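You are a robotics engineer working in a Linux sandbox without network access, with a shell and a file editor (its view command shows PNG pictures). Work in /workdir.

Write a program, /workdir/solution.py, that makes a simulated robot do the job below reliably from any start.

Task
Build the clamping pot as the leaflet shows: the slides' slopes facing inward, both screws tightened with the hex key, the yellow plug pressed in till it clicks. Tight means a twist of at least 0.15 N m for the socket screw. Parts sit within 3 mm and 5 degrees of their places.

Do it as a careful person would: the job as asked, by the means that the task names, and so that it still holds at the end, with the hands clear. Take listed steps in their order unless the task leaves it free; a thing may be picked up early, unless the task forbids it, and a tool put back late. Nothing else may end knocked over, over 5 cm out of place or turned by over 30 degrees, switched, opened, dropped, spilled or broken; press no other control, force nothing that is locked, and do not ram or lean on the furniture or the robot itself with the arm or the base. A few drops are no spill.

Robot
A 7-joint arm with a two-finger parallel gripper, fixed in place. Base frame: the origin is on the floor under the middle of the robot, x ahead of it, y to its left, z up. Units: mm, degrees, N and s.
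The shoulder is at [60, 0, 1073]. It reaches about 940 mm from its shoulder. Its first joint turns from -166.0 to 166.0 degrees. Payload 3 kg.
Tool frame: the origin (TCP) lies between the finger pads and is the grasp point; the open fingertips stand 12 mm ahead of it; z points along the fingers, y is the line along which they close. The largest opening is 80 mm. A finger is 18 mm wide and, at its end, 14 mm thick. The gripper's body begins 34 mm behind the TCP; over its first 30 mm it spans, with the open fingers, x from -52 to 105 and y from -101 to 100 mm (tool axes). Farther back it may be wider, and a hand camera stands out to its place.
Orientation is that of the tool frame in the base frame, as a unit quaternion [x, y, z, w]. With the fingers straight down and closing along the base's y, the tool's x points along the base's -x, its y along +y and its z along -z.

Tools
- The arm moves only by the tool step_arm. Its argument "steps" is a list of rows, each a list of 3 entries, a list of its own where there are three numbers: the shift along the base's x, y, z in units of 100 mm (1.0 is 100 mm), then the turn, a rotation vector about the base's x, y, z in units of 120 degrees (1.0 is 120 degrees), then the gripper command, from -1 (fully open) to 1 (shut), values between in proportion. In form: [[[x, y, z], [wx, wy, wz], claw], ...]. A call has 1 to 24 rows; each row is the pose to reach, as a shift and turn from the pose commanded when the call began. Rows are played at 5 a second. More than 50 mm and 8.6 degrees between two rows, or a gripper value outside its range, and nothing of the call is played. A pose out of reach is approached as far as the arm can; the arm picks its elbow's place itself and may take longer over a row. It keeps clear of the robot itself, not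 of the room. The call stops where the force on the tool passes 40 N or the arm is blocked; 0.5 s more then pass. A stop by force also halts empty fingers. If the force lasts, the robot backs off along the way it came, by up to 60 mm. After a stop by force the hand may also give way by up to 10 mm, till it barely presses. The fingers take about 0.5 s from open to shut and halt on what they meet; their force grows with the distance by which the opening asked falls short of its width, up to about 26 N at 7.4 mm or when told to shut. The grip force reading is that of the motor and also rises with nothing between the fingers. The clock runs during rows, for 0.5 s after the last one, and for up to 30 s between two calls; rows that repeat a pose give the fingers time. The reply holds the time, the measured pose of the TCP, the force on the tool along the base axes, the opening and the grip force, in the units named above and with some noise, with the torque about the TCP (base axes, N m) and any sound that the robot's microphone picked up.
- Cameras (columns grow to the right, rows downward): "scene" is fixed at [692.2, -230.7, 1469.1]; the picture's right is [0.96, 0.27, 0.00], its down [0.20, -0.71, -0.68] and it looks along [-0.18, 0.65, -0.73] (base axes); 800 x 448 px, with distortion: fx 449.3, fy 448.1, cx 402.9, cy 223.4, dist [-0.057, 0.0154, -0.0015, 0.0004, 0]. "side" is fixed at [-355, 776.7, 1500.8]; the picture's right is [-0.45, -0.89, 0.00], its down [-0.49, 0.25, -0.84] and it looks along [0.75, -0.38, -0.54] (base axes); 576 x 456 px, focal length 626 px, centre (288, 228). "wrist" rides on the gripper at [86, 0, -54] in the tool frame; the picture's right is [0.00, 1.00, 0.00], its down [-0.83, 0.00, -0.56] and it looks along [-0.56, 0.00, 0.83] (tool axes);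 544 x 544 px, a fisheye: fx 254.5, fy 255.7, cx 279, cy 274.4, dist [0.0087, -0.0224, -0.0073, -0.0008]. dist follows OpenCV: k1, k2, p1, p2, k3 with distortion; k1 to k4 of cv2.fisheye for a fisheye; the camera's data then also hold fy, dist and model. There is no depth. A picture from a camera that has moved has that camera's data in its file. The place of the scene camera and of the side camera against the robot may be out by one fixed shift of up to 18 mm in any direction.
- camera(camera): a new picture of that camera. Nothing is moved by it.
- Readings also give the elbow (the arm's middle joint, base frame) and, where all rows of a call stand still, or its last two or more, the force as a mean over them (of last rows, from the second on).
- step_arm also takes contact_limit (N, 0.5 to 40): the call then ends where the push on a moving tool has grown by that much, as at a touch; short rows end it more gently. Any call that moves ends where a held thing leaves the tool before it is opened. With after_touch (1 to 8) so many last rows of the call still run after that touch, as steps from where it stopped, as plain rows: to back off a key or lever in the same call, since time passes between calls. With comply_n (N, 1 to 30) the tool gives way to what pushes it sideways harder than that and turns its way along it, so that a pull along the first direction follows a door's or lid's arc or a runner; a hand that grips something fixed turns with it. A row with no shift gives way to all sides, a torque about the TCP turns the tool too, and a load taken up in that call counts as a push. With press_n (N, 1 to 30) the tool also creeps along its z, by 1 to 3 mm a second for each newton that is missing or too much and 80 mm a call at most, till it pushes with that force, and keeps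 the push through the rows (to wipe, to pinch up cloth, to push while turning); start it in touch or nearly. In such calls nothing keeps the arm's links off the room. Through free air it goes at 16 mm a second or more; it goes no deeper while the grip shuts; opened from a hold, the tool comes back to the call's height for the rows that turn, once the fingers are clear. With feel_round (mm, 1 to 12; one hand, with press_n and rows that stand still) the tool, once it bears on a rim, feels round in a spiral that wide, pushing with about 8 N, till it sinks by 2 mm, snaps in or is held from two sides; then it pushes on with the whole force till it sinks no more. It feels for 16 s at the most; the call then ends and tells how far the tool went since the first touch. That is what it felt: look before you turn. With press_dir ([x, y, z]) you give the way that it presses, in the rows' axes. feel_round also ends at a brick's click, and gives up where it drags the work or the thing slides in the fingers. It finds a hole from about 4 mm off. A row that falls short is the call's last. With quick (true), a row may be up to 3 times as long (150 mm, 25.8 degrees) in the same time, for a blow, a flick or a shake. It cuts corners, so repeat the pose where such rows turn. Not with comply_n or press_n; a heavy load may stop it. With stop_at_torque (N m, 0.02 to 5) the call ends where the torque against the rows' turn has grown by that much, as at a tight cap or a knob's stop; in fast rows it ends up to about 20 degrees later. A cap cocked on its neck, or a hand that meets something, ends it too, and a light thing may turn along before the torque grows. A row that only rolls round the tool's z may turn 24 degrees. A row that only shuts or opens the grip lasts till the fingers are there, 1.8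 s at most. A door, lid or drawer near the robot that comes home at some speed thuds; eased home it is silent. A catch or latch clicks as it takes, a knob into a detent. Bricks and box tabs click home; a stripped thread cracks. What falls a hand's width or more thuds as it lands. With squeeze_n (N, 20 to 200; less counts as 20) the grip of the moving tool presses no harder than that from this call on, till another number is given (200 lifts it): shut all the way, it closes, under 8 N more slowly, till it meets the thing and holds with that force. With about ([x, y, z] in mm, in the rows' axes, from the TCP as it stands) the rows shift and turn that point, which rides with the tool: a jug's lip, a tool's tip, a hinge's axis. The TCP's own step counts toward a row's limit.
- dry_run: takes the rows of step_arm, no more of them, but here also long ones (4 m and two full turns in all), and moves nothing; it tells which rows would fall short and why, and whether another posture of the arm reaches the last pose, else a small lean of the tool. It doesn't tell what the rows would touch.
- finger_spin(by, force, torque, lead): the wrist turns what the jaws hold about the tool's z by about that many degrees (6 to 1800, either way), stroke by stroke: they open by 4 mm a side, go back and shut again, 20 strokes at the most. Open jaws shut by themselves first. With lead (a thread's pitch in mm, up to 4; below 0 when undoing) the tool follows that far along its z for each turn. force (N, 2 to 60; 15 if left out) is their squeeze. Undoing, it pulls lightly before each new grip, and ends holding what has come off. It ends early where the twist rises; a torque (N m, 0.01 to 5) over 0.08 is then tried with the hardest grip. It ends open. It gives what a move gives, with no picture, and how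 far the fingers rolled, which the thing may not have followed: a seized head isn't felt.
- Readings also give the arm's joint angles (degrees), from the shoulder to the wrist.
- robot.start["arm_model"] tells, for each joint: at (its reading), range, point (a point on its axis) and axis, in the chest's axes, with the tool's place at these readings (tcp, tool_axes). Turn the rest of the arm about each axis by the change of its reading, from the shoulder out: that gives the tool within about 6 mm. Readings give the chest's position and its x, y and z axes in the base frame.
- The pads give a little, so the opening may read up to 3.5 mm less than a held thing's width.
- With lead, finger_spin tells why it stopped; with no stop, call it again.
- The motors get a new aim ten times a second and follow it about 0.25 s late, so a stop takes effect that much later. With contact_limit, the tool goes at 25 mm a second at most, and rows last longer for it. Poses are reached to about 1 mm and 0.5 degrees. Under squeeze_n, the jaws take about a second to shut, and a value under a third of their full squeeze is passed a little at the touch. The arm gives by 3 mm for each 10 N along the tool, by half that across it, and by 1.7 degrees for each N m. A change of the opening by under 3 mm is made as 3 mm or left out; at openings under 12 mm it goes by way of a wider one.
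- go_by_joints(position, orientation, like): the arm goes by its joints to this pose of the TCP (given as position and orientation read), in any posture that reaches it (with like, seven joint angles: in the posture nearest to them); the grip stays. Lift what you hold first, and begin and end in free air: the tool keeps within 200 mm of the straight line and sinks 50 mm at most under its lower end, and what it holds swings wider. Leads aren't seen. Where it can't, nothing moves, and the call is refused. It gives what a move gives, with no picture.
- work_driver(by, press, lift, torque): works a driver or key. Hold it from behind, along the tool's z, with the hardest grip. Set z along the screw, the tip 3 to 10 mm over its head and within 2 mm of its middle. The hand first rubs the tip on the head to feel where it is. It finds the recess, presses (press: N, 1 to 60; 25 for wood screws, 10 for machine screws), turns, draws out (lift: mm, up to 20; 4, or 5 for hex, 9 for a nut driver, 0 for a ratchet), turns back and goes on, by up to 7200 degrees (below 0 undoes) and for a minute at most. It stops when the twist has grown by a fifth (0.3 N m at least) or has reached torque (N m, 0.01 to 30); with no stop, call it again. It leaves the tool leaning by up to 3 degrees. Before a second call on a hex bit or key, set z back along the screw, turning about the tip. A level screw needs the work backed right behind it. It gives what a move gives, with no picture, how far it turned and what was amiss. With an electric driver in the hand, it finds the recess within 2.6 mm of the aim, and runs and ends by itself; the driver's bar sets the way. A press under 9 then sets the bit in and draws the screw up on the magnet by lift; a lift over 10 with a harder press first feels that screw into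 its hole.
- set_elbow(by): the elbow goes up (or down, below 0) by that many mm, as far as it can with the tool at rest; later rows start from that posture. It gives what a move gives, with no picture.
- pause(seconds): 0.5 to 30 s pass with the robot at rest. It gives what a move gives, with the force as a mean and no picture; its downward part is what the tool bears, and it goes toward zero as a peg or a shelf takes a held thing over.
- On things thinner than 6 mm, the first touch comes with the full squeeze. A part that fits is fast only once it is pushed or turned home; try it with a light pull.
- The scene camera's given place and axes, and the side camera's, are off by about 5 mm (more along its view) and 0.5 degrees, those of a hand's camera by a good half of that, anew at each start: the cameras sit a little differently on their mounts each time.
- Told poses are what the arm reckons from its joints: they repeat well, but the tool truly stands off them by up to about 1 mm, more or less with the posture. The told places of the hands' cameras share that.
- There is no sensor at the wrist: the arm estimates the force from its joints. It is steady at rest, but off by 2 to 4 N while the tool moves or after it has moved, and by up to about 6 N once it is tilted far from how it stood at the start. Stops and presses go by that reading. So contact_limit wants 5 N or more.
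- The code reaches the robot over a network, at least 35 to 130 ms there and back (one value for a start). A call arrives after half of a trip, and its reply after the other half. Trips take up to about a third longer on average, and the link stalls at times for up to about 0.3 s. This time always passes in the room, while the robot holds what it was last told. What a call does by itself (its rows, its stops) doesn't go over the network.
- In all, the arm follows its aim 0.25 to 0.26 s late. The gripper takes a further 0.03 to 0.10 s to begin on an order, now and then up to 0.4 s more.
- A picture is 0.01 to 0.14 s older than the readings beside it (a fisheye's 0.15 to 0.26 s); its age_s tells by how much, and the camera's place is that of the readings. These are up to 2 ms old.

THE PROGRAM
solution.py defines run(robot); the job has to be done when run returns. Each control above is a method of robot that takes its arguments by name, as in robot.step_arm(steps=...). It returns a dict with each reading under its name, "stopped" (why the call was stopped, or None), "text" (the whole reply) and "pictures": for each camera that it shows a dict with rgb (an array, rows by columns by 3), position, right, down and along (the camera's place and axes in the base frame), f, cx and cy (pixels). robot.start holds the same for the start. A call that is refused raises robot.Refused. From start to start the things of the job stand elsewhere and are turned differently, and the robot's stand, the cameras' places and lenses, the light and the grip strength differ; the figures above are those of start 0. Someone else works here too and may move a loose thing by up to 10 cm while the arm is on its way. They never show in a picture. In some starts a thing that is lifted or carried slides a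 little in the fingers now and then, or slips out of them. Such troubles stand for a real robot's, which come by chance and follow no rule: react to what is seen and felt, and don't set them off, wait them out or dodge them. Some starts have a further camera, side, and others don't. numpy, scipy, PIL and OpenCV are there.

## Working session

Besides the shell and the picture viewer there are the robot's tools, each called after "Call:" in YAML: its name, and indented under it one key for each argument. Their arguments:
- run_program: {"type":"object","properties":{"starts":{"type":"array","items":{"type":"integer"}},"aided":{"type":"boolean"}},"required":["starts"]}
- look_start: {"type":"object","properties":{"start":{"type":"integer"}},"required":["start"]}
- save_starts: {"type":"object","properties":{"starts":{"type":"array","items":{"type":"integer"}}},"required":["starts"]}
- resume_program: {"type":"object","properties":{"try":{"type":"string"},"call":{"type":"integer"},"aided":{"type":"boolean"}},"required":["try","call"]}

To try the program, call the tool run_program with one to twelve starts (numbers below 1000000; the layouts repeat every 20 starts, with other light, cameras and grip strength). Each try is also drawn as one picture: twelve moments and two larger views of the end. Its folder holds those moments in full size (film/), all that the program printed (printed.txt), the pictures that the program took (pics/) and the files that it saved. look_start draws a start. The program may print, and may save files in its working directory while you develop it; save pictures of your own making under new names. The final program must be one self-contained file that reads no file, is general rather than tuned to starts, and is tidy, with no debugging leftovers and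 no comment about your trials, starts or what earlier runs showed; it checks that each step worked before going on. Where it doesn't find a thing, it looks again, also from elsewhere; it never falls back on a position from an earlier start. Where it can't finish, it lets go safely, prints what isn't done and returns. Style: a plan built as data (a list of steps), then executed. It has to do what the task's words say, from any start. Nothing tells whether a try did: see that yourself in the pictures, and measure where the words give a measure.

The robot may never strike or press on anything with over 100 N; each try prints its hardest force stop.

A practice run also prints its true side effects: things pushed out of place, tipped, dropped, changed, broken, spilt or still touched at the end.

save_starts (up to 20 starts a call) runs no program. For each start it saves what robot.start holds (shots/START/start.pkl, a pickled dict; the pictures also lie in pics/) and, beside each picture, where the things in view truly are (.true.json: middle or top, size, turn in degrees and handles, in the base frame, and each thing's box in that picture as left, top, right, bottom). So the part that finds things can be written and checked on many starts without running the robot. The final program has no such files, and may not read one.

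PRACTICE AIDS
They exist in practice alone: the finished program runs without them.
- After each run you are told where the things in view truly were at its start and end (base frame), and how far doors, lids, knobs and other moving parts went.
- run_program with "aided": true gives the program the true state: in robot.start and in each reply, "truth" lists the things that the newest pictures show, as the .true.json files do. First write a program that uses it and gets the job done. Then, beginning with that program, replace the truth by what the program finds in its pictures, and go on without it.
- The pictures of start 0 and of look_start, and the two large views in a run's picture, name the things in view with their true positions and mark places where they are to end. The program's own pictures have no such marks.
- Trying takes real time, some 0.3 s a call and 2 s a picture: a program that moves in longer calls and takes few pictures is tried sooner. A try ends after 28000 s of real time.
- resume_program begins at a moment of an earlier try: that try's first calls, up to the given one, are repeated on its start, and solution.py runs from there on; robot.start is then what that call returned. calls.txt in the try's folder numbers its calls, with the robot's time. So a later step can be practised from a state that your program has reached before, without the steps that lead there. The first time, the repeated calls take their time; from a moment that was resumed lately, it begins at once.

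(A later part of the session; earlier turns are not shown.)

```bash
cd /workdir && cat src/10_geometry.py src/20_shapes.py src/30_vision.py
```

```text
"""Builds the clamping pot: finds the kit, fits its parts in the leaflet's order and checks each one.

Lengths are in mm and angles in degrees. A pose is a 4 x 4 matrix in the robot's base frame.
"""
import collections
import contextlib
import functools
import itertools
from dataclasses import dataclass, replace
from typing import Callable

import cv2
import numpy as np
from scipy import ndimage
from scipy.spatial import ConvexHull
from scipy.spatial.transform import Rotation

# ---------------------------------------------------------------- geometry

X, Y, Z = np.eye(3)


def unit(v):
    return v / (np.linalg.norm(v, axis=-1, keepdims=True) + 1e-12)


def wrap(angle, period=360.0):
    return (angle + period / 2) % period - period / 2


def heading(v):
    return np.degrees(np.arctan2(v[1], v[0]))


def level(angle):
    """The level unit vector with this heading."""
    return np.array([np.cos(np.radians(angle)), np.sin(np.radians(angle)), 0.0])


def angle_between(a, b):
    return np.degrees(np.arccos(np.clip(unit(a) @ unit(b), -1, 1)))


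def turn(vector):
    """The rotation matrix of a rotation vector."""
    return cv2.Rodrigues(np.radians(np.asarray(vector, float)))[0]


def turn_of(matrix):
    return Rotation.from_matrix(matrix[:3, :3]).as_rotvec(degrees=True)


def swing(a, b):
    """The shortest rotation that takes direction a to direction b."""
    axis = np.cross(a, b)
    if np.linalg.norm(axis) < 1e-9:
        axis = np.cross(a, X if abs(unit(a)[0]) < 0.9 else Y)
    return turn(unit(axis) * angle_between(a, b))


def pose_of(position=(0, 0, 0), rotation=None):
    pose = np.eye(4)
    pose[:3, 3] = position
    if rotation is not None:
        pose[:3, :3] = rotation
    return pose


def upright(position, yaw=0.0):
    return pose_of(position, turn(Z * yaw))


def inverse(pose):
    return pose_of(-pose[:3, :3].T @ pose[:3, 3], pose[:3, :3].T)


def carry(pose, points):
    return np.asarray(points, float) @ pose[:3, :3].T + pose[:3, 3]


def shifted(pose, shift):
    return pose_of(pose[:3, 3] + shift, pose[:3, :3])


def nudged(pose, change):
    """The pose after a shift (change[:3]) and a turn about its own origin (change[3:])."""
    return pose_of(pose[:3, 3] + change[:3], turn(change[3:]) @ pose[:3, :3])


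def change_between(start, end):
    return np.r_[end[:3, 3] - start[:3, 3], turn_of(end[:3, :3] @ start[:3, :3].T)]


def ring(radius, count, centre=(0, 0, 0)):
    angles = (np.arange(count) + 0.5) * 2 * np.pi / count
    return np.c_[np.cos(angles), np.sin(angles), 0 * angles] * radius + centre


def box(xs, ys, zs):
    return np.array(list(itertools.product(xs, ys, zs)), float)


def drum(radius, low, high, chamfer=0.0):
    rims = {(radius - chamfer, low), (radius, low + chamfer), (radius, high - chamfer), (radius - chamfer, high)}
    return np.vstack([ring(r, 16 if radius < 10 else 32, Z * z) for r, z in sorted(rims)])


def along(a, b, step):
    count = max(1, int(round(np.linalg.norm(b - a) / step)))
    return a + (b - a) * ((np.arange(count) + 0.5) / count)[:, None]


class Solid:
    """A convex body."""

    def __init__(self, corners):
        hull = ConvexHull(corners)
        self.corners = hull.points[hull.vertices]
        self.planes, face = np.unique(hull.equations.round(5), axis=0, return_inverse=True)
        self.middle = (self.corners.min(0) + self.corners.max(0)) / 2
        self.radius = np.linalg.norm(self.corners - self.middle, axis=1).max()
        self.ridges = [(*hull.points[np.delete(hull.simplices[i], k)], (face.flat[i], face.flat[j]))
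                       for (i, k), j in np.ndenumerate(hull.neighbors)
                       if i < j and hull.equations[i, :3] @ hull.equations[j, :3] < 0.9999]

    def gaps(self, points):
        """How far each point lies outside each face."""
        return points @ self.planes[:, :3].T + self.planes[:, 3]

    def hides(self, points, eye, margin):
        """Whether the body, grown by margin, stands between each point and the eye."""
        hidden = np.zeros(len(points), bool)
        beside = np.linalg.norm(self.middle - eye) ** 2 - (unit(points - eye) @ (self.middle - eye)) ** 2
        near = beside < (self.radius + 2 * abs(margin)) ** 2
        if near.any():
            start = self.gaps(points[near]) - margin
            rate = self.gaps(eye) - margin - start + 1e-12
            crossing = -start / rate
            enters = np.where(rate < 0, crossing, 0).max(1, initial=0)
            hidden[near] = enters < np.where(rate > 0, crossing, 1).min(1, initial=1)
        return hidden

    def tops(self, pose, points):
        """The height of the body's top over each of the points, which lie at height 0; 0 where it is not there."""
        gaps, rate = self.gaps(carry(inverse(pose), points)), self.planes[:, :3] @ pose[2, :3] + 1e-9
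        top = (-gaps[..., rate > 0] / rate[rate > 0]).min(-1)
        return top * (top >= (-gaps[..., rate < 0] / rate[rate < 0]).max(-1))


class Shape:
    """A rigid thing in its own axes: convex bodies, and the edges that a camera can see on it."""

    def __init__(self, step=2.0):
        self.step = step
        self.solids, self.outlines = [], []
        self.points, self.tangents = np.zeros((2, 0, 3))

    @property
    def corners(self):
        return np.vstack([solid.corners for solid in self.solids])

    def body(self, corners):
        self.solids.append(Solid(corners))
        return self

    def outlined(self, corners):
        """A body whose outline shows, wherever it is seen from."""
        solid = self.body(corners).solids[-1]
        samples = [(point, unit(b - a), faces) for a, b, faces in solid.ridges for point in along(a, b, self.step)]
        self.outlines.append((solid, *map(np.array, zip(*samples))))
        return self

    def line(self, a, b):
        a, b = np.array(a, float), np.array(b, float)
        points = along(a, b, self.step)
        return self.edge(points, np.tile(unit(b - a), (len(points), 1)))

    def circle(self, radius, centre):
        points = ring(radius, max(16, int(2 * np.pi * radius / self.step)))
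        return self.edge(points + centre, unit(np.cross(Z, points)))

    def edge(self, points, tangents):
        self.points, self.tangents = np.vstack([self.points, points]), np.vstack([self.tangents, tangents])
        return self

    def hides(self, pose, points, eye, margin):
        back = inverse(pose)
        points, eye = carry(back, points), carry(back, eye)
        return np.any([solid.hides(points, eye, margin) for solid in self.solids], axis=0)

    def edges_from(self, eye, outline_only=False):
        """Points and tangents of the edges that show from the eye. An outline runs with the body on its left."""
        points, tangents = ([], []) if outline_only else ([self.points], [self.tangents])
        for solid, spots, ways, faces in self.outlines:
            facing = solid.gaps(eye)[faces] > 0
            spots, ways = (array[facing[:, 0] != facing[:, 1]] for array in (spots, ways))
            points.append(spots)
            tangents.append(ways * np.sign((np.cross(spots - eye, ways) * (spots - solid.middle)).sum(1))[:, None])
        points, tangents = np.vstack(points), np.vstack(tangents)
        shown = ~self.hides(np.eye(4), points, eye, -0.12)
        if outline_only:
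            shown &= ~self.hides(np.eye(4), points + 60 * unit(points - eye), eye, -0.4)
        return points[shown], tangents[shown]


class Room:
    """Things that the hand has to keep clear of."""

    def __init__(self, things):
        self.bodies = [(carry(thing.pose, solid.corners), solid.planes[:, :3] @ thing.pose[:3, :3].T, thing.pose[:3, :3].T)
                       for thing in things for solid in thing.shape.solids]
        self.low, self.high = (np.array([end(body[0], 0) for body in self.bodies]) for end in (np.min, np.max))

    def clearance(self, shape, pose, sweep, enough):
        """The least gap, up to enough, between the things and a shape that is shifted from its pose by sweep."""
        for solid in shape.solids:
            corners = carry(pose, solid.corners)
            corners = np.vstack([corners, corners + sweep])
            apart = np.maximum(self.low - corners.max(0), corners.min(0) - self.high).max(1)
            for index in np.flatnonzero(apart < enough):
                others, normals, axes = self.bodies[index]
                edges = np.vstack([axes, pose[:3, :3].T, sweep])
                across = unit(np.cross(edges[:, None], edges[3:]).reshape(-1, 3))
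                ways = np.vstack([normals, solid.planes[:, :3] @ pose[:3, :3].T, across]).T
                ours, theirs = corners @ ways, others @ ways
                enough = min(enough, np.maximum(ours.min(0) - theirs.max(0), theirs.min(0) - ours.max(0)).max())
                if enough <= 0:
                    return 0.0
        return enough


# ---------------------------------------------------------------- the things and their sizes

BENCH_GUESS = 740.0          # the height at which the first look for the kit is aimed
HOUSING_HEIGHT, TRAY_HEIGHT, MAT_HEIGHT = 44.5, 24.0, 12.0
HOLE = 32.5                  # the dowel and screw holes lie at (+-HOLE, +-HOLE)
DOWEL_HOLES = [(HOLE, HOLE), (-HOLE, -HOLE)]
SCREW_HOLES = [(HOLE, -HOLE), (-HOLE, HOLE)]
COVER_DISC, COVER_HEIGHT = 17.5, 31.5
TRAY_HOLES = [(-52, -69), (-12, -69), (-52, -112.5), (-12, -112.5)]
PLUG_POCKET, KEY_HOLDER = (48, -112), (48, -58)
KEY_GRIP, KEY_DEPTH = 97.0, 42.0        # from the key's tip to the middle of its handle, and to the holder's mouth
OWN_SPACE = 205.0            # farther than this beyond the middle of the mat, the bench belongs to another job
LEAFLET_UP = turn(X * -30) @ Z
LEAFLET_PICTURES = [(-94.6, 34.5, 52), (105.7, 26, 52)]      # the middles of the two blue covers in its lowest row


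def housing_shape():
    """Its origin is the middle of its top face."""
    shape = Shape(2.5).body(drum(65, -HOUSING_HEIGHT, 0)).circle(65, (0, 0, 0))
    shape.body(box((-85, 85), (-75, 75), (-HOUSING_HEIGHT, 12 - HOUSING_HEIGHT)))
    for quarter in range(4):
        arm = turn(Z * 90 * quarter)
        for a, b in (((17, 8.2), (58, 8.2)), ((17, -8.2), (58, -8.2)), ((59.45, -7), (59.45, 7))):
            shape.line(arm @ (*a, 0), arm @ (*b, 0))
    for hole in DOWEL_HOLES:
        shape.circle(7.5, (*hole, 0))
    return shape


def slab_shape(width, length, height):
    """Its origin is the middle of its top face."""
    shape = Shape(6).body(box((-width / 2, width / 2), (-length / 2, length / 2), (-height, 0)))
    for side in (-0.5, 0.5):
        shape.line((side * width, 7 - length / 2, 0), (side * width, length / 2 - 7, 0))
        shape.line((7 - width / 2, side * length, 0), (width / 2 - 7, side * length, 0))
    return shape


def tray_shape():
    shape = slab_shape(160, 280, TRAY_HEIGHT).body(drum(8, 0, 24) + (*KEY_HOLDER, 0))
    for hole in TRAY_HOLES:
        shape.circle(4.5, (*hole, 0))
    return shape


def leaflet_shape():
    """Its origin is the middle of its foot, and it leans back toward y, where the room ends."""
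    face = np.array([X * x + LEAFLET_UP * up for x in (-212, 212) for up in (0, 308)])
    shape = Shape(8).body(np.vstack([face, face[1::2] * (1, 1, 0)])).body(box((-700, 700), (170, 600), (0, 600)))
    for a, b in ((0, 1), (0, 2), (2, 3)):
        shape.line(face[a], face[b])
    return shape


def cover_shape():
    """Its origin is the middle of its underside."""
    shape = Shape(2.5).outlined(drum(65, 0, COVER_DISC)).outlined(drum(27, COVER_DISC, COVER_HEIGHT))
    for hole in DOWEL_HOLES:
        shape.circle(7.5, (*hole, COVER_DISC)).circle(4.2, (*hole, COVER_DISC))
    for hole in SCREW_HOLES:
        shape.circle(4.5, (*hole, COVER_DISC))
    return shape.circle(15.25, (0, 0, COVER_HEIGHT)).circle(27, (0, 0, COVER_HEIGHT))


def slide_shape():
    """Its origin is the middle of its box, and its slope looks along -x."""
    profile = ((11, -8), (11, 8), (-1, 8), (-11, -2), (-11, -8))
    shape = Shape(1.5).outlined([(x, y, z) for x, z in profile for y in (-8, 8)])
    for a, b, _ in shape.solids[0].ridges:
        shape.line(a, b)
    return shape


def handle_shape():
    """The orange part of the key. The origin is the key's tip, and the handle lies along x."""
    handle = [box((-x, x), (-y, y), (KEY_GRIP - z, KEY_GRIP + z)) for x, y, z in ((38, 5, 5), (34, 9, 6), (34, 6, 9))]
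    return Shape(2.0).outlined(np.vstack(handle)).outlined(drum(6.5, 76, 89))


@functools.lru_cache(maxsize=None)
def hand_shape(opening):
    """The two fingers and the hand's body, in the tool's axes."""
    shape = Shape()
    for side in (1, -1):
        def at(xs, ys, zs):
            return box(xs, side * (opening / 2 + np.array(ys)), zs)
        shape.body(at((-9, 9), (0, 14), (-6, 12)))
        shape.body(np.vstack([at((-9, 9), (8, 14), (-6,)), at((-10.5, 10.5), (14, 26.5), (-22,)),
                              at((-10.5, 10.5), (3, 26.5), (-34,))]))
    return shape.body(np.vstack([box((-21, 21), (-102, 102), (-100, -34)), box((-30, 30), (-35, 35), (-100,))]))


def bulk_shape():
    """The hand's body, its box, its camera and the flange, in the tool's axes."""
    camera = [(x, y, z) for x, z in ((97, -46), (111, -66), (89, -82), (74, -61)) for y in (-16, 16)]
    shape = Shape().body(box((-21, 21), (-102, 102), (-100, -34))).body(box((-52, -21), (-22, 22), (-100, -49)))
    return shape.body(np.vstack([camera, box((21,), (-16, 16), (-110, -62))])).body(drum(56, -265, -100))


def wrist_shape():
    """What stands out behind the flange, with x toward the shoulder."""
    return Shape().body([(*(r * level(a))[:2], z) for r, z in ((110, -155), (150, -210), (110, -265)) for a in range(-90, 91, 30)])


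BULK, WRIST = bulk_shape(), wrist_shape()
HOUSING, TRAY, MAT = housing_shape(), tray_shape(), slab_shape(130, 205, MAT_HEIGHT)
LEAFLET, COVER, SLIDE, HANDLE = leaflet_shape(), cover_shape(), slide_shape(), handle_shape()
KEY = handle_shape().outlined(drum(3.2, 0, 76.5, 0.5))
KEY_TIP = Shape(0.8).outlined(drum(3.2, 0, 8, 0.5))
BUSH = Shape(1.5).outlined(drum(14.7, 0, 30, 1.0)).circle(10.2, (0, 0, 30))
SPRING = Shape(1.5).outlined(drum(8, -10.2, 10.2, 1.0))
PIN = Shape(1.0).outlined(drum(4, 0, 30, 1.4))
SCREW = Shape(1.0).outlined(drum(4, 0, 26, 1.0)).outlined(drum(6.5, 25, 33, 0.5))
PLUG = Shape(2.0).outlined(drum(15, 0, 9, 1.0)).outlined(drum(19.3, 8.5, 19, 1.2))


def patch(shape, xs, ys, zs):
    """The points of a millimetre grid between these bounds that lie in the shape."""
    points = box(*(np.linspace(min(ends), max(ends), int(np.ptp(ends)) + 1) for ends in (xs, ys, zs)))
    return points[np.any([solid.gaps(points).max(1) < 0 for solid in shape.solids], axis=0)]


def turns(step, flip_at=None):
    """The poses in which a round part looks the same; with flip_at, also upside down about that height."""
    flips = [np.eye(4)] + ([] if flip_at is None else [pose_of(2 * flip_at * Z, turn(180 * Y))])
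    return [upright((0, 0, 0), yaw) @ flip for yaw in range(0, 360, step) for flip in flips]
< truncated lines 358-419 >
...array([-(self.pose @ twin)[2, :3] for twin in self.kind.twins])
        return int(np.argmax([(downs @ unit(down)).max() for down, _ in self.kind.rests] or [0]))


STANDING = (-Z, 0)
KINDS = {kind.name: kind for kind in (
    Kind("bench", Shape().body(box((-2000, 2000), (-2000, 2000), (-30, 0)))),
    Kind("other job", Shape().body(box((0, 600), (-400, 400), (0, 90)))),
    Kind("housing", HOUSING), Kind("tray", TRAY, "cream"), Kind("mat", MAT, "dark"), Kind("leaflet", LEAFLET),
    Kind("cover", COVER, "blue", rests=[(-Z, 180)], twins=turns(180),
         pinches=[Pinch(level(yaw), 54, patch(COVER, [0], [0], [18.5, 31])) for yaw in range(0, 180, 30)],
         greens=np.vstack([ring(6, 12, (*hole, COVER_DISC)) for hole in DOWEL_HOLES])),
    Kind("key", KEY, "orange", rests=[(Y - 0.06 * Z, 360)], twins=turns(180), painted=HANDLE,
         nests=[upright((*KEY_HOLDER, -18), yaw) for yaw in range(0, 180, 5)],
         pinches=[Pinch(X, 6.5, patch(KEY, [0], [0], [34, 62]))]),
    Kind("plug", PLUG, "yellow", rests=[STANDING, (X, 360), (Z, 0)], twins=turns(15), tips=(-12, 12), crisp=False,
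         nests=[upright((*PLUG_POCKET, -7))], pinches=[Pinch(Y, 38, patch(PLUG, [0], [0], [9.5, 18]))]),
    Kind("bush", BUSH, "black", rests=[STANDING, (X, 180)], twins=turns(15, 15),
         pinches=[Pinch(Y, 30, patch(BUSH, [0], [0], [1, 29]))]),
    Kind("slide", SLIDE, "yellow", 4, rests=[(down, 360) for down in (-Z, X, Y, -Y, Z, Z - X)], tips=(-30, -15, 15, 30),
         pinches=[Pinch(Y, 16, patch(SLIDE, [-10.5, 10.5], [0], [-7.5, 7.5])),
                  Pinch(Z, 16, patch(SLIDE, [-0.5, 10.5], [-7.5, 7.5], [0])),
                  Pinch(X, 22, patch(SLIDE, [0], [-7.5, 7.5], [-7.5, -2.5]))]),
    Kind("spring", SPRING, "red", 4, rests=[(X, 180), STANDING], twins=turns(15, 0), crisp=False, sill=5.0,
         pinches=[Pinch(Y, 16, patch(SPRING, [0], [0], [-9, 9])), Pinch(Z, 20.5, patch(SPRING, [-7, 7], [-7, 7], [0]))]),
    Kind("screw", SCREW, "black", 2, rests=[(X - 0.14 * Z, 360), (Z, 0), STANDING], twins=turns(15), tips=(-8, 8),
         nests=[upright((*hole, -18)) for hole in TRAY_HOLES[:2]],
         pinches=[Pinch(Y, 13, patch(SCREW, [0], [0], [25.5, 32.5])), Pinch(Y, 8, patch(SCREW, [0], [0], [5, 24])),
                  Pinch(Z, 33, patch(SCREW, [-2, 2], [-2, 2], [16.5]))]),
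    Kind("pin", PIN, None, 2, rests=[STANDING, (X, 180)], twins=turns(15, 15),
         nests=[upright((*hole, -18)) for hole in TRAY_HOLES[2:]],
         pinches=[Pinch(Y, 8, patch(PIN, [0], [0], [1.5, 28.5])), Pinch(Z, 30, patch(PIN, [-2, 2], [-2, 2], [15]))]),
)}


# ---------------------------------------------------------------- pictures

class View:
    """One picture with its camera. For the wrist camera, mount is the camera's pose in the tool's axes."""

    def __init__(self, picture, tool=None, opening=80.0, mount=None):
        self.image = picture["rgb"]
        self.focal = np.array([picture["f"], picture.get("fy", picture["f"])])
        self.centre = np.array([picture["cx"], picture["cy"]])
        self.fisheye = picture.get("model") == "fisheye"
        self.dist = np.array(picture.get("dist", np.zeros(5)), float)
        axes = np.array([picture["right"], picture["down"], picture["along"]], float).T
        self.told = pose_of(picture["position"], Rotation.from_matrix(axes).as_matrix())
        self.tool, self.opening = tool, opening
        self.pose = self.told if mount is None else tool @ mount

    @property
    def eye(self):
        return self.pose[:3, 3]

    def lens(self, points):
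        """Pixels of points given in the camera's axes."""
        k = self.dist
        if self.fisheye:
            radius = np.hypot(points[..., 0], points[..., 1]) + 1e-9
            angle = np.minimum(np.arctan2(radius, points[..., 2]), 1.3)
            square = angle * angle
            bent = angle * (1 + square * (k[0] + square * (k[1] + square * (k[2] + square * k[3]))))
            return points[..., :2] * (bent / radius)[..., None] * self.focal + self.centre
        x, y = np.moveaxis(points[..., :2] / np.maximum(points[..., 2:], 1e-3), -1, 0)
        r2 = x * x + y * y
        gain = 1 + np.polyval([k[4], k[1], k[0], 0], np.minimum(r2, 2))
        return np.stack([x * gain + 2 * k[2] * x * y + k[3] * (r2 + 2 * x * x),
                         y * gain + k[2] * (r2 + 2 * y * y) + 2 * k[3] * x * y], -1) * self.focal + self.centre

    def project(self, points):
        return self.lens((points - self.eye) @ self.pose[:3, :3])

    def within(self, pixels, border=8):
        size = np.array(self.image.shape[1::-1])
        inside = ((pixels > border) & (pixels < size - 1 - border)).all(-1)
        return inside & (np.linalg.norm(pixels - self.centre, axis=-1) < size[0] / 2 - border) if self.fisheye else inside

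    def shows(self, points, things=(), margin=1.0):
        """Whether each point is in the picture and not behind the hand or one of the things."""
        shown = self.within(self.project(points))
        if self.tool is not None:
            back = inverse(self.tool)
            local, eye = carry(back, points), carry(back, self.eye)
            for solid in hand(self.opening).solids:
                shown &= ~solid.hides(local, eye, min(margin, 1.0))
        for thing in things:
            shown &= ~thing.shape.hides(thing.pose, points, self.eye, margin)
        return shown

    def sample(self, image, points):
        return sample(image, self.project(points))

    @functools.lru_cache(maxsize=6)
    def smooth(self):
        return cv2.GaussianBlur(self.image.astype(np.float32), (0, 0), 0.7)

    @functools.lru_cache(maxsize=30)
    def mask(self, colour):
        """How much each pixel has of that colour, from 0 to 1. The picture's light grey parts count as white."""
        pixels = self.smooth()[::6, ::6].reshape(-1, 3)
        grey = pixels[(np.ptp(pixels, axis=1) < 0.2 * pixels.max(1)) & (pixels.min(1) > 25)]
        white = np.median(grey / grey.mean(1, keepdims=True), axis=0) * np.percentile(grey.mean(1), 65)
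        return COLOURS[colour](*(plane / float(full) for plane, full in zip(cv2.split(self.smooth()), white)))


def ramp(value, low, high):
    return np.clip((value - low) / (high - low), 0, 1)


def against_ground(light):
    """The brightness as a share of what it would be without small dark things."""
    return (light + 0.03) / (cv2.morphologyEx(light, cv2.MORPH_CLOSE, np.ones((71, 71))) + 0.03)


def above_ground(light):
    """By what share small bright things are brighter than what is around them."""
    light = cv2.GaussianBlur(light, (0, 0), 1.0)
    return (light - cv2.morphologyEx(light, cv2.MORPH_OPEN, cv2.getStructuringElement(cv2.MORPH_ELLIPSE, (19, 19)))) / (light + 0.3)


COLOURS = {
    "yellow": lambda r, g, b: ramp((np.minimum(r, g) - b) / (g + 0.12), 0.24, 0.44) * ramp(g / (r + 0.01), 0.5, 0.6),
    "red": lambda r, g, b: ramp((r - np.maximum(g, b)) / (r + 0.12), 0.25, 0.45) * ramp((g - b) / (r + 0.12), 0.2, 0.1),
    "orange": lambda r, g, b: ramp((r - g) / (r + 0.12), 0.3, 0.45) * ramp((g - b) / (r + 0.12), 0.06, 0.14),
    "blue": lambda r, g, b: ramp((b - r) / (b + 0.12), 0.2, 0.45) * ramp((b - g) / (b + 0.12), 0.05, 0.2),
    "green": lambda r, g, b: ramp((g - (r + b) / 2) / (g + 0.12), 0.05, 0.25) * ramp((g - r) / (g + 0.12), 0.02, 0.12),
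    "cream": lambda r, g, b: ramp((r - b) / (r + 0.12), 0.05, 0.11) * ramp((r - b) / (r + 0.12), 0.45, 0.35),
    "dark": lambda r, g, b: ramp(np.maximum(np.maximum(r, g), b), 0.75, 0.55),
    "black": lambda r, g, b: ramp(against_ground(np.maximum(np.maximum(r, g), b)), 0.72, 0.18),
    "shiny": lambda r, g, b: ramp(above_ground(b), 0.04, 0.2) * ramp(np.minimum(r, g) / (b + 0.01), 0.6, 0.8),
}


def hand(opening):
    return hand_shape(round(2 * opening) / 2)


def sample(image, pixels):
    """The image's values at any array of pixels."""
    flat = np.clip(pixels, -9, 9999).reshape(-1, 2).astype(np.float32)
    rows = np.pad(flat, ((0, 1024 - len(flat) % 1024), (0, 0))).reshape(-1, 1024, 2)
    values = cv2.remap(image, rows, None, cv2.INTER_LINEAR).reshape(-1, *image.shape[2:])
    return values[:len(flat)].reshape(*pixels.shape[:-1], *image.shape[2:])


def grid(centre, reach, step):
    """A level square of points around centre, indexed [y, x]."""
    offsets = np.arange(-reach, reach + step / 2, step)
    xs, ys = np.meshgrid(offsets, offsets)
    return np.stack([xs, ys, 0 * xs], -1) + centre


def peaks(score, least, spacing):
    """Indices of the local maxima above least, the highest first."""
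    found = []
    tops = np.argwhere((score == ndimage.maximum_filter(score, 3)) & (score > least))
    for index in sorted(tops, key=lambda i: -score[tuple(i)]):
        if all(np.hypot(*(index - other)) > spacing for other in found):
            found.append(index)
    return [tuple(index) for index in found]


# ---------------------------------------------------------------- fitting shapes to edges

@dataclass
class Edges:
    """Points of a shape's edges, and the lines in one picture on which they were found."""
    points: np.ndarray
    pixels: np.ndarray
    normals: np.ndarray
    weights: np.ndarray

    def misses(self, view, in_camera):
        """In pixels, for each of several poses in the camera's axes."""
        points = self.points @ in_camera[:, :3, :3].transpose(0, 2, 1) + in_camera[:, None, :3, 3]
        return ((view.lens(points) - self.pixels) * self.normals).sum(-1)

    def slopes(self, view, in_camera, changed):
        """The misses, and how they grow toward each of the slightly changed poses."""
        misses = self.misses(view, np.array([in_camera, *changed]))
        return misses[0], (misses[1:] - misses[0]).T

    def trust(self, misses, window):
        return self.weights / (1 + (misses / max(0.5, window / 4)) ** 2) ** 2


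def outline(view, shape, pose, things, outline_only):
    """The shape's edges that show in the view: their points, their pixels, and the ways along and across them."""
    points, tangents = shape.edges_from(carry(inverse(pose), view.eye), outline_only)
    shown = view.shows(carry(pose, points), things)
    points, tangents = points[shown], tangents[shown]
    pixels = view.project(carry(pose, points))
    forward = unit(view.project(carry(pose, points + 0.1 * tangents)) - pixels)
    return points, pixels, forward, forward[:, ::-1] * (-1, 1)


def find_edges(view, shape, pose, window, things=(), colour=None):
    """Looks up to window pixels to both sides of each edge of the shape for a step in the picture.

    With a colour, it looks along the outline for the place where that colour ends.
    """
    points, pixels, forward, normals = outline(view, shape, pose, things, colour is not None)
    offsets = np.arange(-window - 1.5, window + 1.6, 0.5)
    lines = pixels[:, None] + offsets[:, None] * normals[:, None]
    image = view.smooth() if colour is None else view.mask(colour)
    profile = sample(image, np.array([lines + side * forward[:, None] for side in (-1, 0, 1)])).mean(0)
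    rise = profile[:, 2:] - profile[:, :-2]
    if colour is None:
        grey = rise.mean(2, keepdims=True)
        steep = np.sqrt(grey[..., 0] ** 2 + 2 * ((rise - grey) ** 2).sum(2))
    else:
        steep = np.maximum(-25 * rise, 0)
    crest = (steep[:, 1:-1] >= steep[:, :-2]) & (steep[:, 1:-1] > steep[:, 2:])
    offsets = offsets[2:-2]
    best = np.argmax(crest * np.sqrt(steep[:, 1:-1]) * np.exp(-0.7 * (offsets / window) ** 2), axis=1)
    rows = np.arange(len(points))
    before, top, after = (steep[rows, best + i] for i in range(3))
    found = offsets[best] + 0.25 * (before - after) / np.minimum(before - 2 * top + after, -1e-6)
    weights = crest[rows, best] * ramp(top, 1.2, 5)
    return Edges(points, pixels + normals * np.clip(found, -99, 99)[:, None], normals, weights)


EDGE_NOISE = 0.7     # pixels
PROBES = 0.01 * np.eye(6)


def fit(shape, pose, views, spread, windows=(5, 3, 2, 1.5), things=(), colour=None):
    """Moves the shape onto the edges in the views. Returns its pose and the share of edges that agree.

    spread tells how far the pose may be out, along and about the base's axes.
    """
    stiffness = np.diag(1 / np.square(spread))
    guess, agree = pose, np.zeros(1)
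    corners = carry(pose, np.vstack([shape.corners, shape.points, *(spots[::3] for _, spots, _, _ in shape.outlines)]))
    hiders = [[thing for thing in things if thing.shape.hides(thing.pose, corners, view.eye, 4).any()] for view in views]
    for window in windows:
        found = [(view, find_edges(view, shape, pose, window, near, colour)) for view, near in zip(views, hiders)]
        for _ in range(3):
            matrix, pull, agree = stiffness.copy(), stiffness @ change_between(pose, guess), []
            changed = [nudged(pose, probe) for probe in PROBES]
            for view, edges in found:
                back = inverse(view.pose)
                misses, slopes = edges.slopes(view, back @ pose, [back @ other for other in changed])
                weighted = slopes.T * edges.trust(misses, window) / (0.01 * EDGE_NOISE ** 2)
                matrix += weighted @ slopes / 0.01
                pull -= weighted @ misses
                agree.append(edges.weights * np.exp(-0.5 * (misses / 0.8) ** 2))
            pose = nudged(pose, np.linalg.solve(matrix, pull))
    agree = np.concatenate(agree)
    return pose, agree.sum() / max(len(agree), 12)


def calibrate(views, sightings, mount):
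    """Finds the wrist camera's true mount together with the housing's pose, from views all round it.

    sightings holds the housing's pose as each view alone gives it. Every view may also be a little
    out by itself, as the arm's reckoning is.
    """
    housing = sightings[0]
    spread = np.r_[5, 5, 5, 0.5, 0.5, 0.5, 20, 20, 20, 0.02, 0.02, 20, np.tile([0.3] * 3 + [0.06] * 3, len(views))]
    state = np.zeros(len(spread))

    def in_camera(view, own):
        return inverse(nudged(view.tool @ nudged(mount, own[:6]), own[12:])) @ nudged(housing, own[6:12])

    found = [find_edges(view, HOUSING, sighting, 1.5) for view, sighting in zip(views, sightings)]
    for window in (200, 100, 20, 8, 4, 2, 2, 2):
        matrix, pull, agree = np.diag(1 / spread ** 2), -state / spread ** 2, []
        for i, (view, edges) in enumerate(zip(views, found)):
            slot = np.r_[:12, 12 + 6 * i:18 + 6 * i]
            changed = [in_camera(view, state[slot] + probe) for probe in 0.01 * np.eye(18)]
            misses, slopes = edges.slopes(view, in_camera(view, state[slot]), changed)
            weighted = slopes.T * edges.trust(misses, window) / (0.01 * EDGE_NOISE ** 2)
            matrix[np.ix_(slot, slot)] += weighted @ slopes / 0.01
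            pull[slot] -= weighted @ misses
            agree.append(np.mean(edges.weights * np.exp(-0.5 * (misses / 0.8) ** 2)))
        state += np.linalg.solve(matrix, pull)
    return nudged(mount, state[:6]), nudged(housing, state[6:12]), min(agree)
```

```bash
cd /workdir && sed -n 122,195p src/20_shapes.py; cat src/40_arm.py
```

```text
    return points[np.any([solid.gaps(points).max(1) < 0 for solid in shape.solids], axis=0)]


def turns(step, flip_at=None):
    """The poses in which a round part looks the same; with flip_at, also upside down about that height."""
    flips = [np.eye(4)] + ([] if flip_at is None else [pose_of(2 * flip_at * Z, turn(180 * Y))])
    return [upright((0, 0, 0), yaw) @ flip for yaw in range(0, 360, step) for flip in flips]


@dataclass
class Pinch:
    """Two opposite sides by which a part can be held, and the points midway between them that the pads can cover."""
    axis: np.ndarray
    width: float
    patch: np.ndarray


@dataclass(eq=False)
class Kind:
    name: str
    shape: Shape
    colour: str = None
    count: int = 1
    rests: list = ()        # the ways it can lie, the handiest first: what points down, and what turn it takes to look the same
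    nests: list = ()        # its poses in the tray's holes
    pinches: list = ()
    twins: list = (np.eye(4),)
    tips: list = ()         # how far off a rest it may be let go, and still drop into it
    sill: float = 0.0       # how high above its underside the fingertips have to stay
    crisp: bool = True      # whether it has sharp edges to fit, or only a coloured outline
    greens: list = ()       # points of it that are green
    painted: Shape = None   # the part of it that has the colour, if that is not the whole

    def __post_init__(self):
        self.painted = self.painted or self.shape
        corners = self.painted.corners
        self.middle = (corners.min(0) + corners.max(0)) / 2
        self.radius = np.linalg.norm(corners - self.middle, axis=1).max()
        self.grain = np.degrees(4 / self.radius)        # the least turn that is worth telling apart

    def resting(self, down, place=(0, 0, 0), yaw=0.0):
        """Its pose when it lies with that direction down and its middle over the place."""
        rotation = turn(Z * yaw) @ swing(np.array(down, float), -Z)
        lowest = (self.shape.corners @ rotation[2]).min()
        return pose_of(place - (rotation @ self.middle) * (1, 1, 0) - Z * lowest, rotation)


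@dataclass(eq=False)
class Thing:
    kind: Kind
    pose: np.ndarray
    score: float = 1.0      # how well it matched the pictures

    @property
    def shape(self):
        return self.kind.shape

    @property
    def middle(self):
        return carry(self.pose, self.kind.middle)

    @property
    def corners(self):
        return carry(self.pose, self.shape.corners)

    @property
    def rest(self):
        """The number of the rest that it is nearest to."""
        downs = np.array([-(self.pose @ twin)[2, :3] for twin in self.kind.twins])
        return int(np.argmax([(downs @ unit(down)).max() for down, _ in self.kind.rests] or [0]))


STANDING = (-Z, 0)
KINDS = {kind.name: kind for kind in (


# ---------------------------------------------------------------- the arm

DOWN = np.diag([-1.0, 1.0, -1.0])
SHOULDER = np.array([60.0, 0.0, 1073.0])
UPPER_ARM, FOREARM = 326.6, 392.8
LEAST_BEND = -26.0       # of the wrist
GIVE = np.array([0.15, 0.15, 0.3])      # mm for each newton
YAW_RANGE = (-105.0, 195.0)      # of the tool, against the direction in which the arm points


def tool_turn(yaw, tilt=0.0, roll=0.0):
    """Fingers down, the camera looking along yaw. A positive tilt lifts the camera's side."""
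    return turn(Z * yaw) @ turn(Y * tilt) @ turn(X * roll) @ DOWN


def lean_and_yaw(pose):
    """The tool's lean off the vertical (a rotation vector), and its yaw as the wrist joint has to count it."""
    lean = swing(-Z, pose[:3, 2])
    bearing = heading(pose[:3, 3] - 210 * pose[:3, 2] - SHOULDER)
    yaw = heading((lean.T @ pose[:3, :3] @ DOWN)[:, 0])
    return turn_of(lean), bearing + 45 + wrap(yaw - bearing - 45), bearing


def strain(pose):
    """Roughly how far the pose lies beyond what the arm reaches with ease; below zero it is within."""
    _, yaw, bearing = lean_and_yaw(pose)
    wrist = pose[:3, 3] - 210 * pose[:3, 2] - SHOULDER
    ahead = wrist @ pose[:3, 2]
    aside = np.sqrt(max(wrist @ wrist - ahead ** 2, 0)) - 88
    stretch = np.hypot(aside, ahead)
    forearm = np.arccos(np.clip((FOREARM ** 2 + stretch ** 2 - UPPER_ARM ** 2) / (2 * FOREARM * stretch), -1, 1))
    bend = np.degrees(np.arctan2(aside, ahead) - forearm) - 12
    return max(stretch - 708, 330 - stretch, 2 * (LEAST_BEND - bend), YAW_RANGE[0] - yaw + bearing, yaw - bearing - YAW_RANGE[1])


def between(start, end, step=45.0):
    """Poses from start (left out) to end, turning the way round that the wrist allows."""
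    (lean0, yaw0, _), (lean1, yaw1, _) = lean_and_yaw(start), lean_and_yaw(end)
    shift = end[:3, 3] - start[:3, 3]
    count = int(np.ceil(max(1e-3, np.linalg.norm(shift) / step, (np.linalg.norm(lean1 - lean0) + abs(yaw1 - yaw0)) / 8)))
    return [pose_of(start[:3, 3] + share * shift,
                    turn(lean0 + share * (lean1 - lean0)) @ tool_turn(yaw0 + share * (yaw1 - yaw0)))
            for share in np.arange(1, count + 1) / count]


class Arm:
    """Drives the robot to absolute poses and keeps its last readings."""

    def __init__(self, robot):
        self.robot, self.heard = robot, ""
        self.read(robot.start)
        self.aim, self.adrift = self.pose, True
        self.claw = float(np.clip(1 - self.opening / 40, -1, 1))
        self.first_picture = robot.start["pictures"]["wrist"]
        self.mount = inverse(self.pose) @ View(self.first_picture).told

    def read(self, reply):
        self.reply, self.text, self.stopped = reply, reply["text"], reply["stopped"]
        self.pose = pose_of(reply["position"], Rotation.from_quat(reply["orientation"]).as_matrix())
        self.opening, self.force = reply["gripper_width"], np.array(reply["force"], float)
        self.heard += "".join(line for line in self.text.splitlines() if line.startswith("heard"))

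    def rows(self, poses):
        rows, last = [], np.zeros(3)
        for pose in poses:
            change = change_between(self.aim, pose)
            last = min((change[3:] + extra * unit(change[3:]) for extra in (0, -360)), key=lambda way: np.linalg.norm(way - last))
            rows.append([(change[:3] / 100).tolist(), (last / 120).tolist(), self.claw])
        return rows

    def play(self, poses, **options):
        """Goes through the poses. Returns whether it came to the last one without a stop."""
        for first in range(0, len(poses), 24):
            batch = poses[first:first + 24]
            self.read(self.robot.step_arm(steps=self.rows(batch), **options))
            if self.stopped or "out of reach" in self.text or "press_n" in options:
                self.lose_aim()
                return False
            self.aim = batch[-1]
            at_rest = len(batch) > 1 and batch[-2] is batch[-1] and np.linalg.norm(self.force) < 5
            if at_rest and self.adrift and np.linalg.norm(self.pose[:3, 3] - self.aim[:3, 3]) > 0.8:
                self.aim = self.pose
            self.adrift &= not at_rest
        return True

    def lose_aim(self):
        """After a call that ends by itself, the aim is only known from where the tool is and how hard it presses."""
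        pressing = np.linalg.norm(self.force) > 4 and "now the measured one" not in self.text
        self.aim, self.adrift = shifted(self.pose, -GIVE * self.force * pressing), True

    def move(self, *poses, step=45.0, settle=1, **options):
        path = [self.aim]
        for pose in poses:
            path += between(path[-1], pose, step)
        return self.play(path[1:] + path[-1:] * settle, **options)

    def creep(self, *poses):
        """Goes slowly, and only till the tool touches something."""
        return self.move(*poses, step=2.0, contact_limit=8)

    def reaches(self, *poses):
        path = [self.aim]
        for pose in poses:
            steps = between(path[-1], pose)
            path += steps[::-(len(steps) // (24 // len(poses)) + 1)][::-1]
        return "fall short" not in self.robot.dry_run(steps=self.rows(path[1:]))["text"]

    def raise_elbow(self):
        """Leaning the tool swings the elbow aside, where it would stay."""
        if abs(level(lean_and_yaw(self.pose)[2] + 90) @ (self.reply["elbow"] - SHOULDER)) > 130:
            self.read(self.robot.set_elbow(by=250))

    def grip(self, opening):
        claw = float(np.clip(1 - opening / 40, -1, 1))
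        if claw != self.claw:
            self.claw = claw
            self.play([self.aim] * 2)

    def look(self):
        return View(self.robot.camera(camera="wrist")["pictures"]["wrist"], self.pose, self.opening, self.mount)

    def view_from(self, tool):
        """What the camera would have in sight with the open hand at that pose."""
        return View(self.first_picture, tool, 80.0, self.mount)

    def pose_to_see(self, target, yaw, tilt, distance):
        """The tool pose that has the target in the middle of the wrist picture."""
        rotation = tool_turn(yaw, tilt)
        return pose_of(target - rotation @ carry(self.mount, Z * distance), rotation)
```

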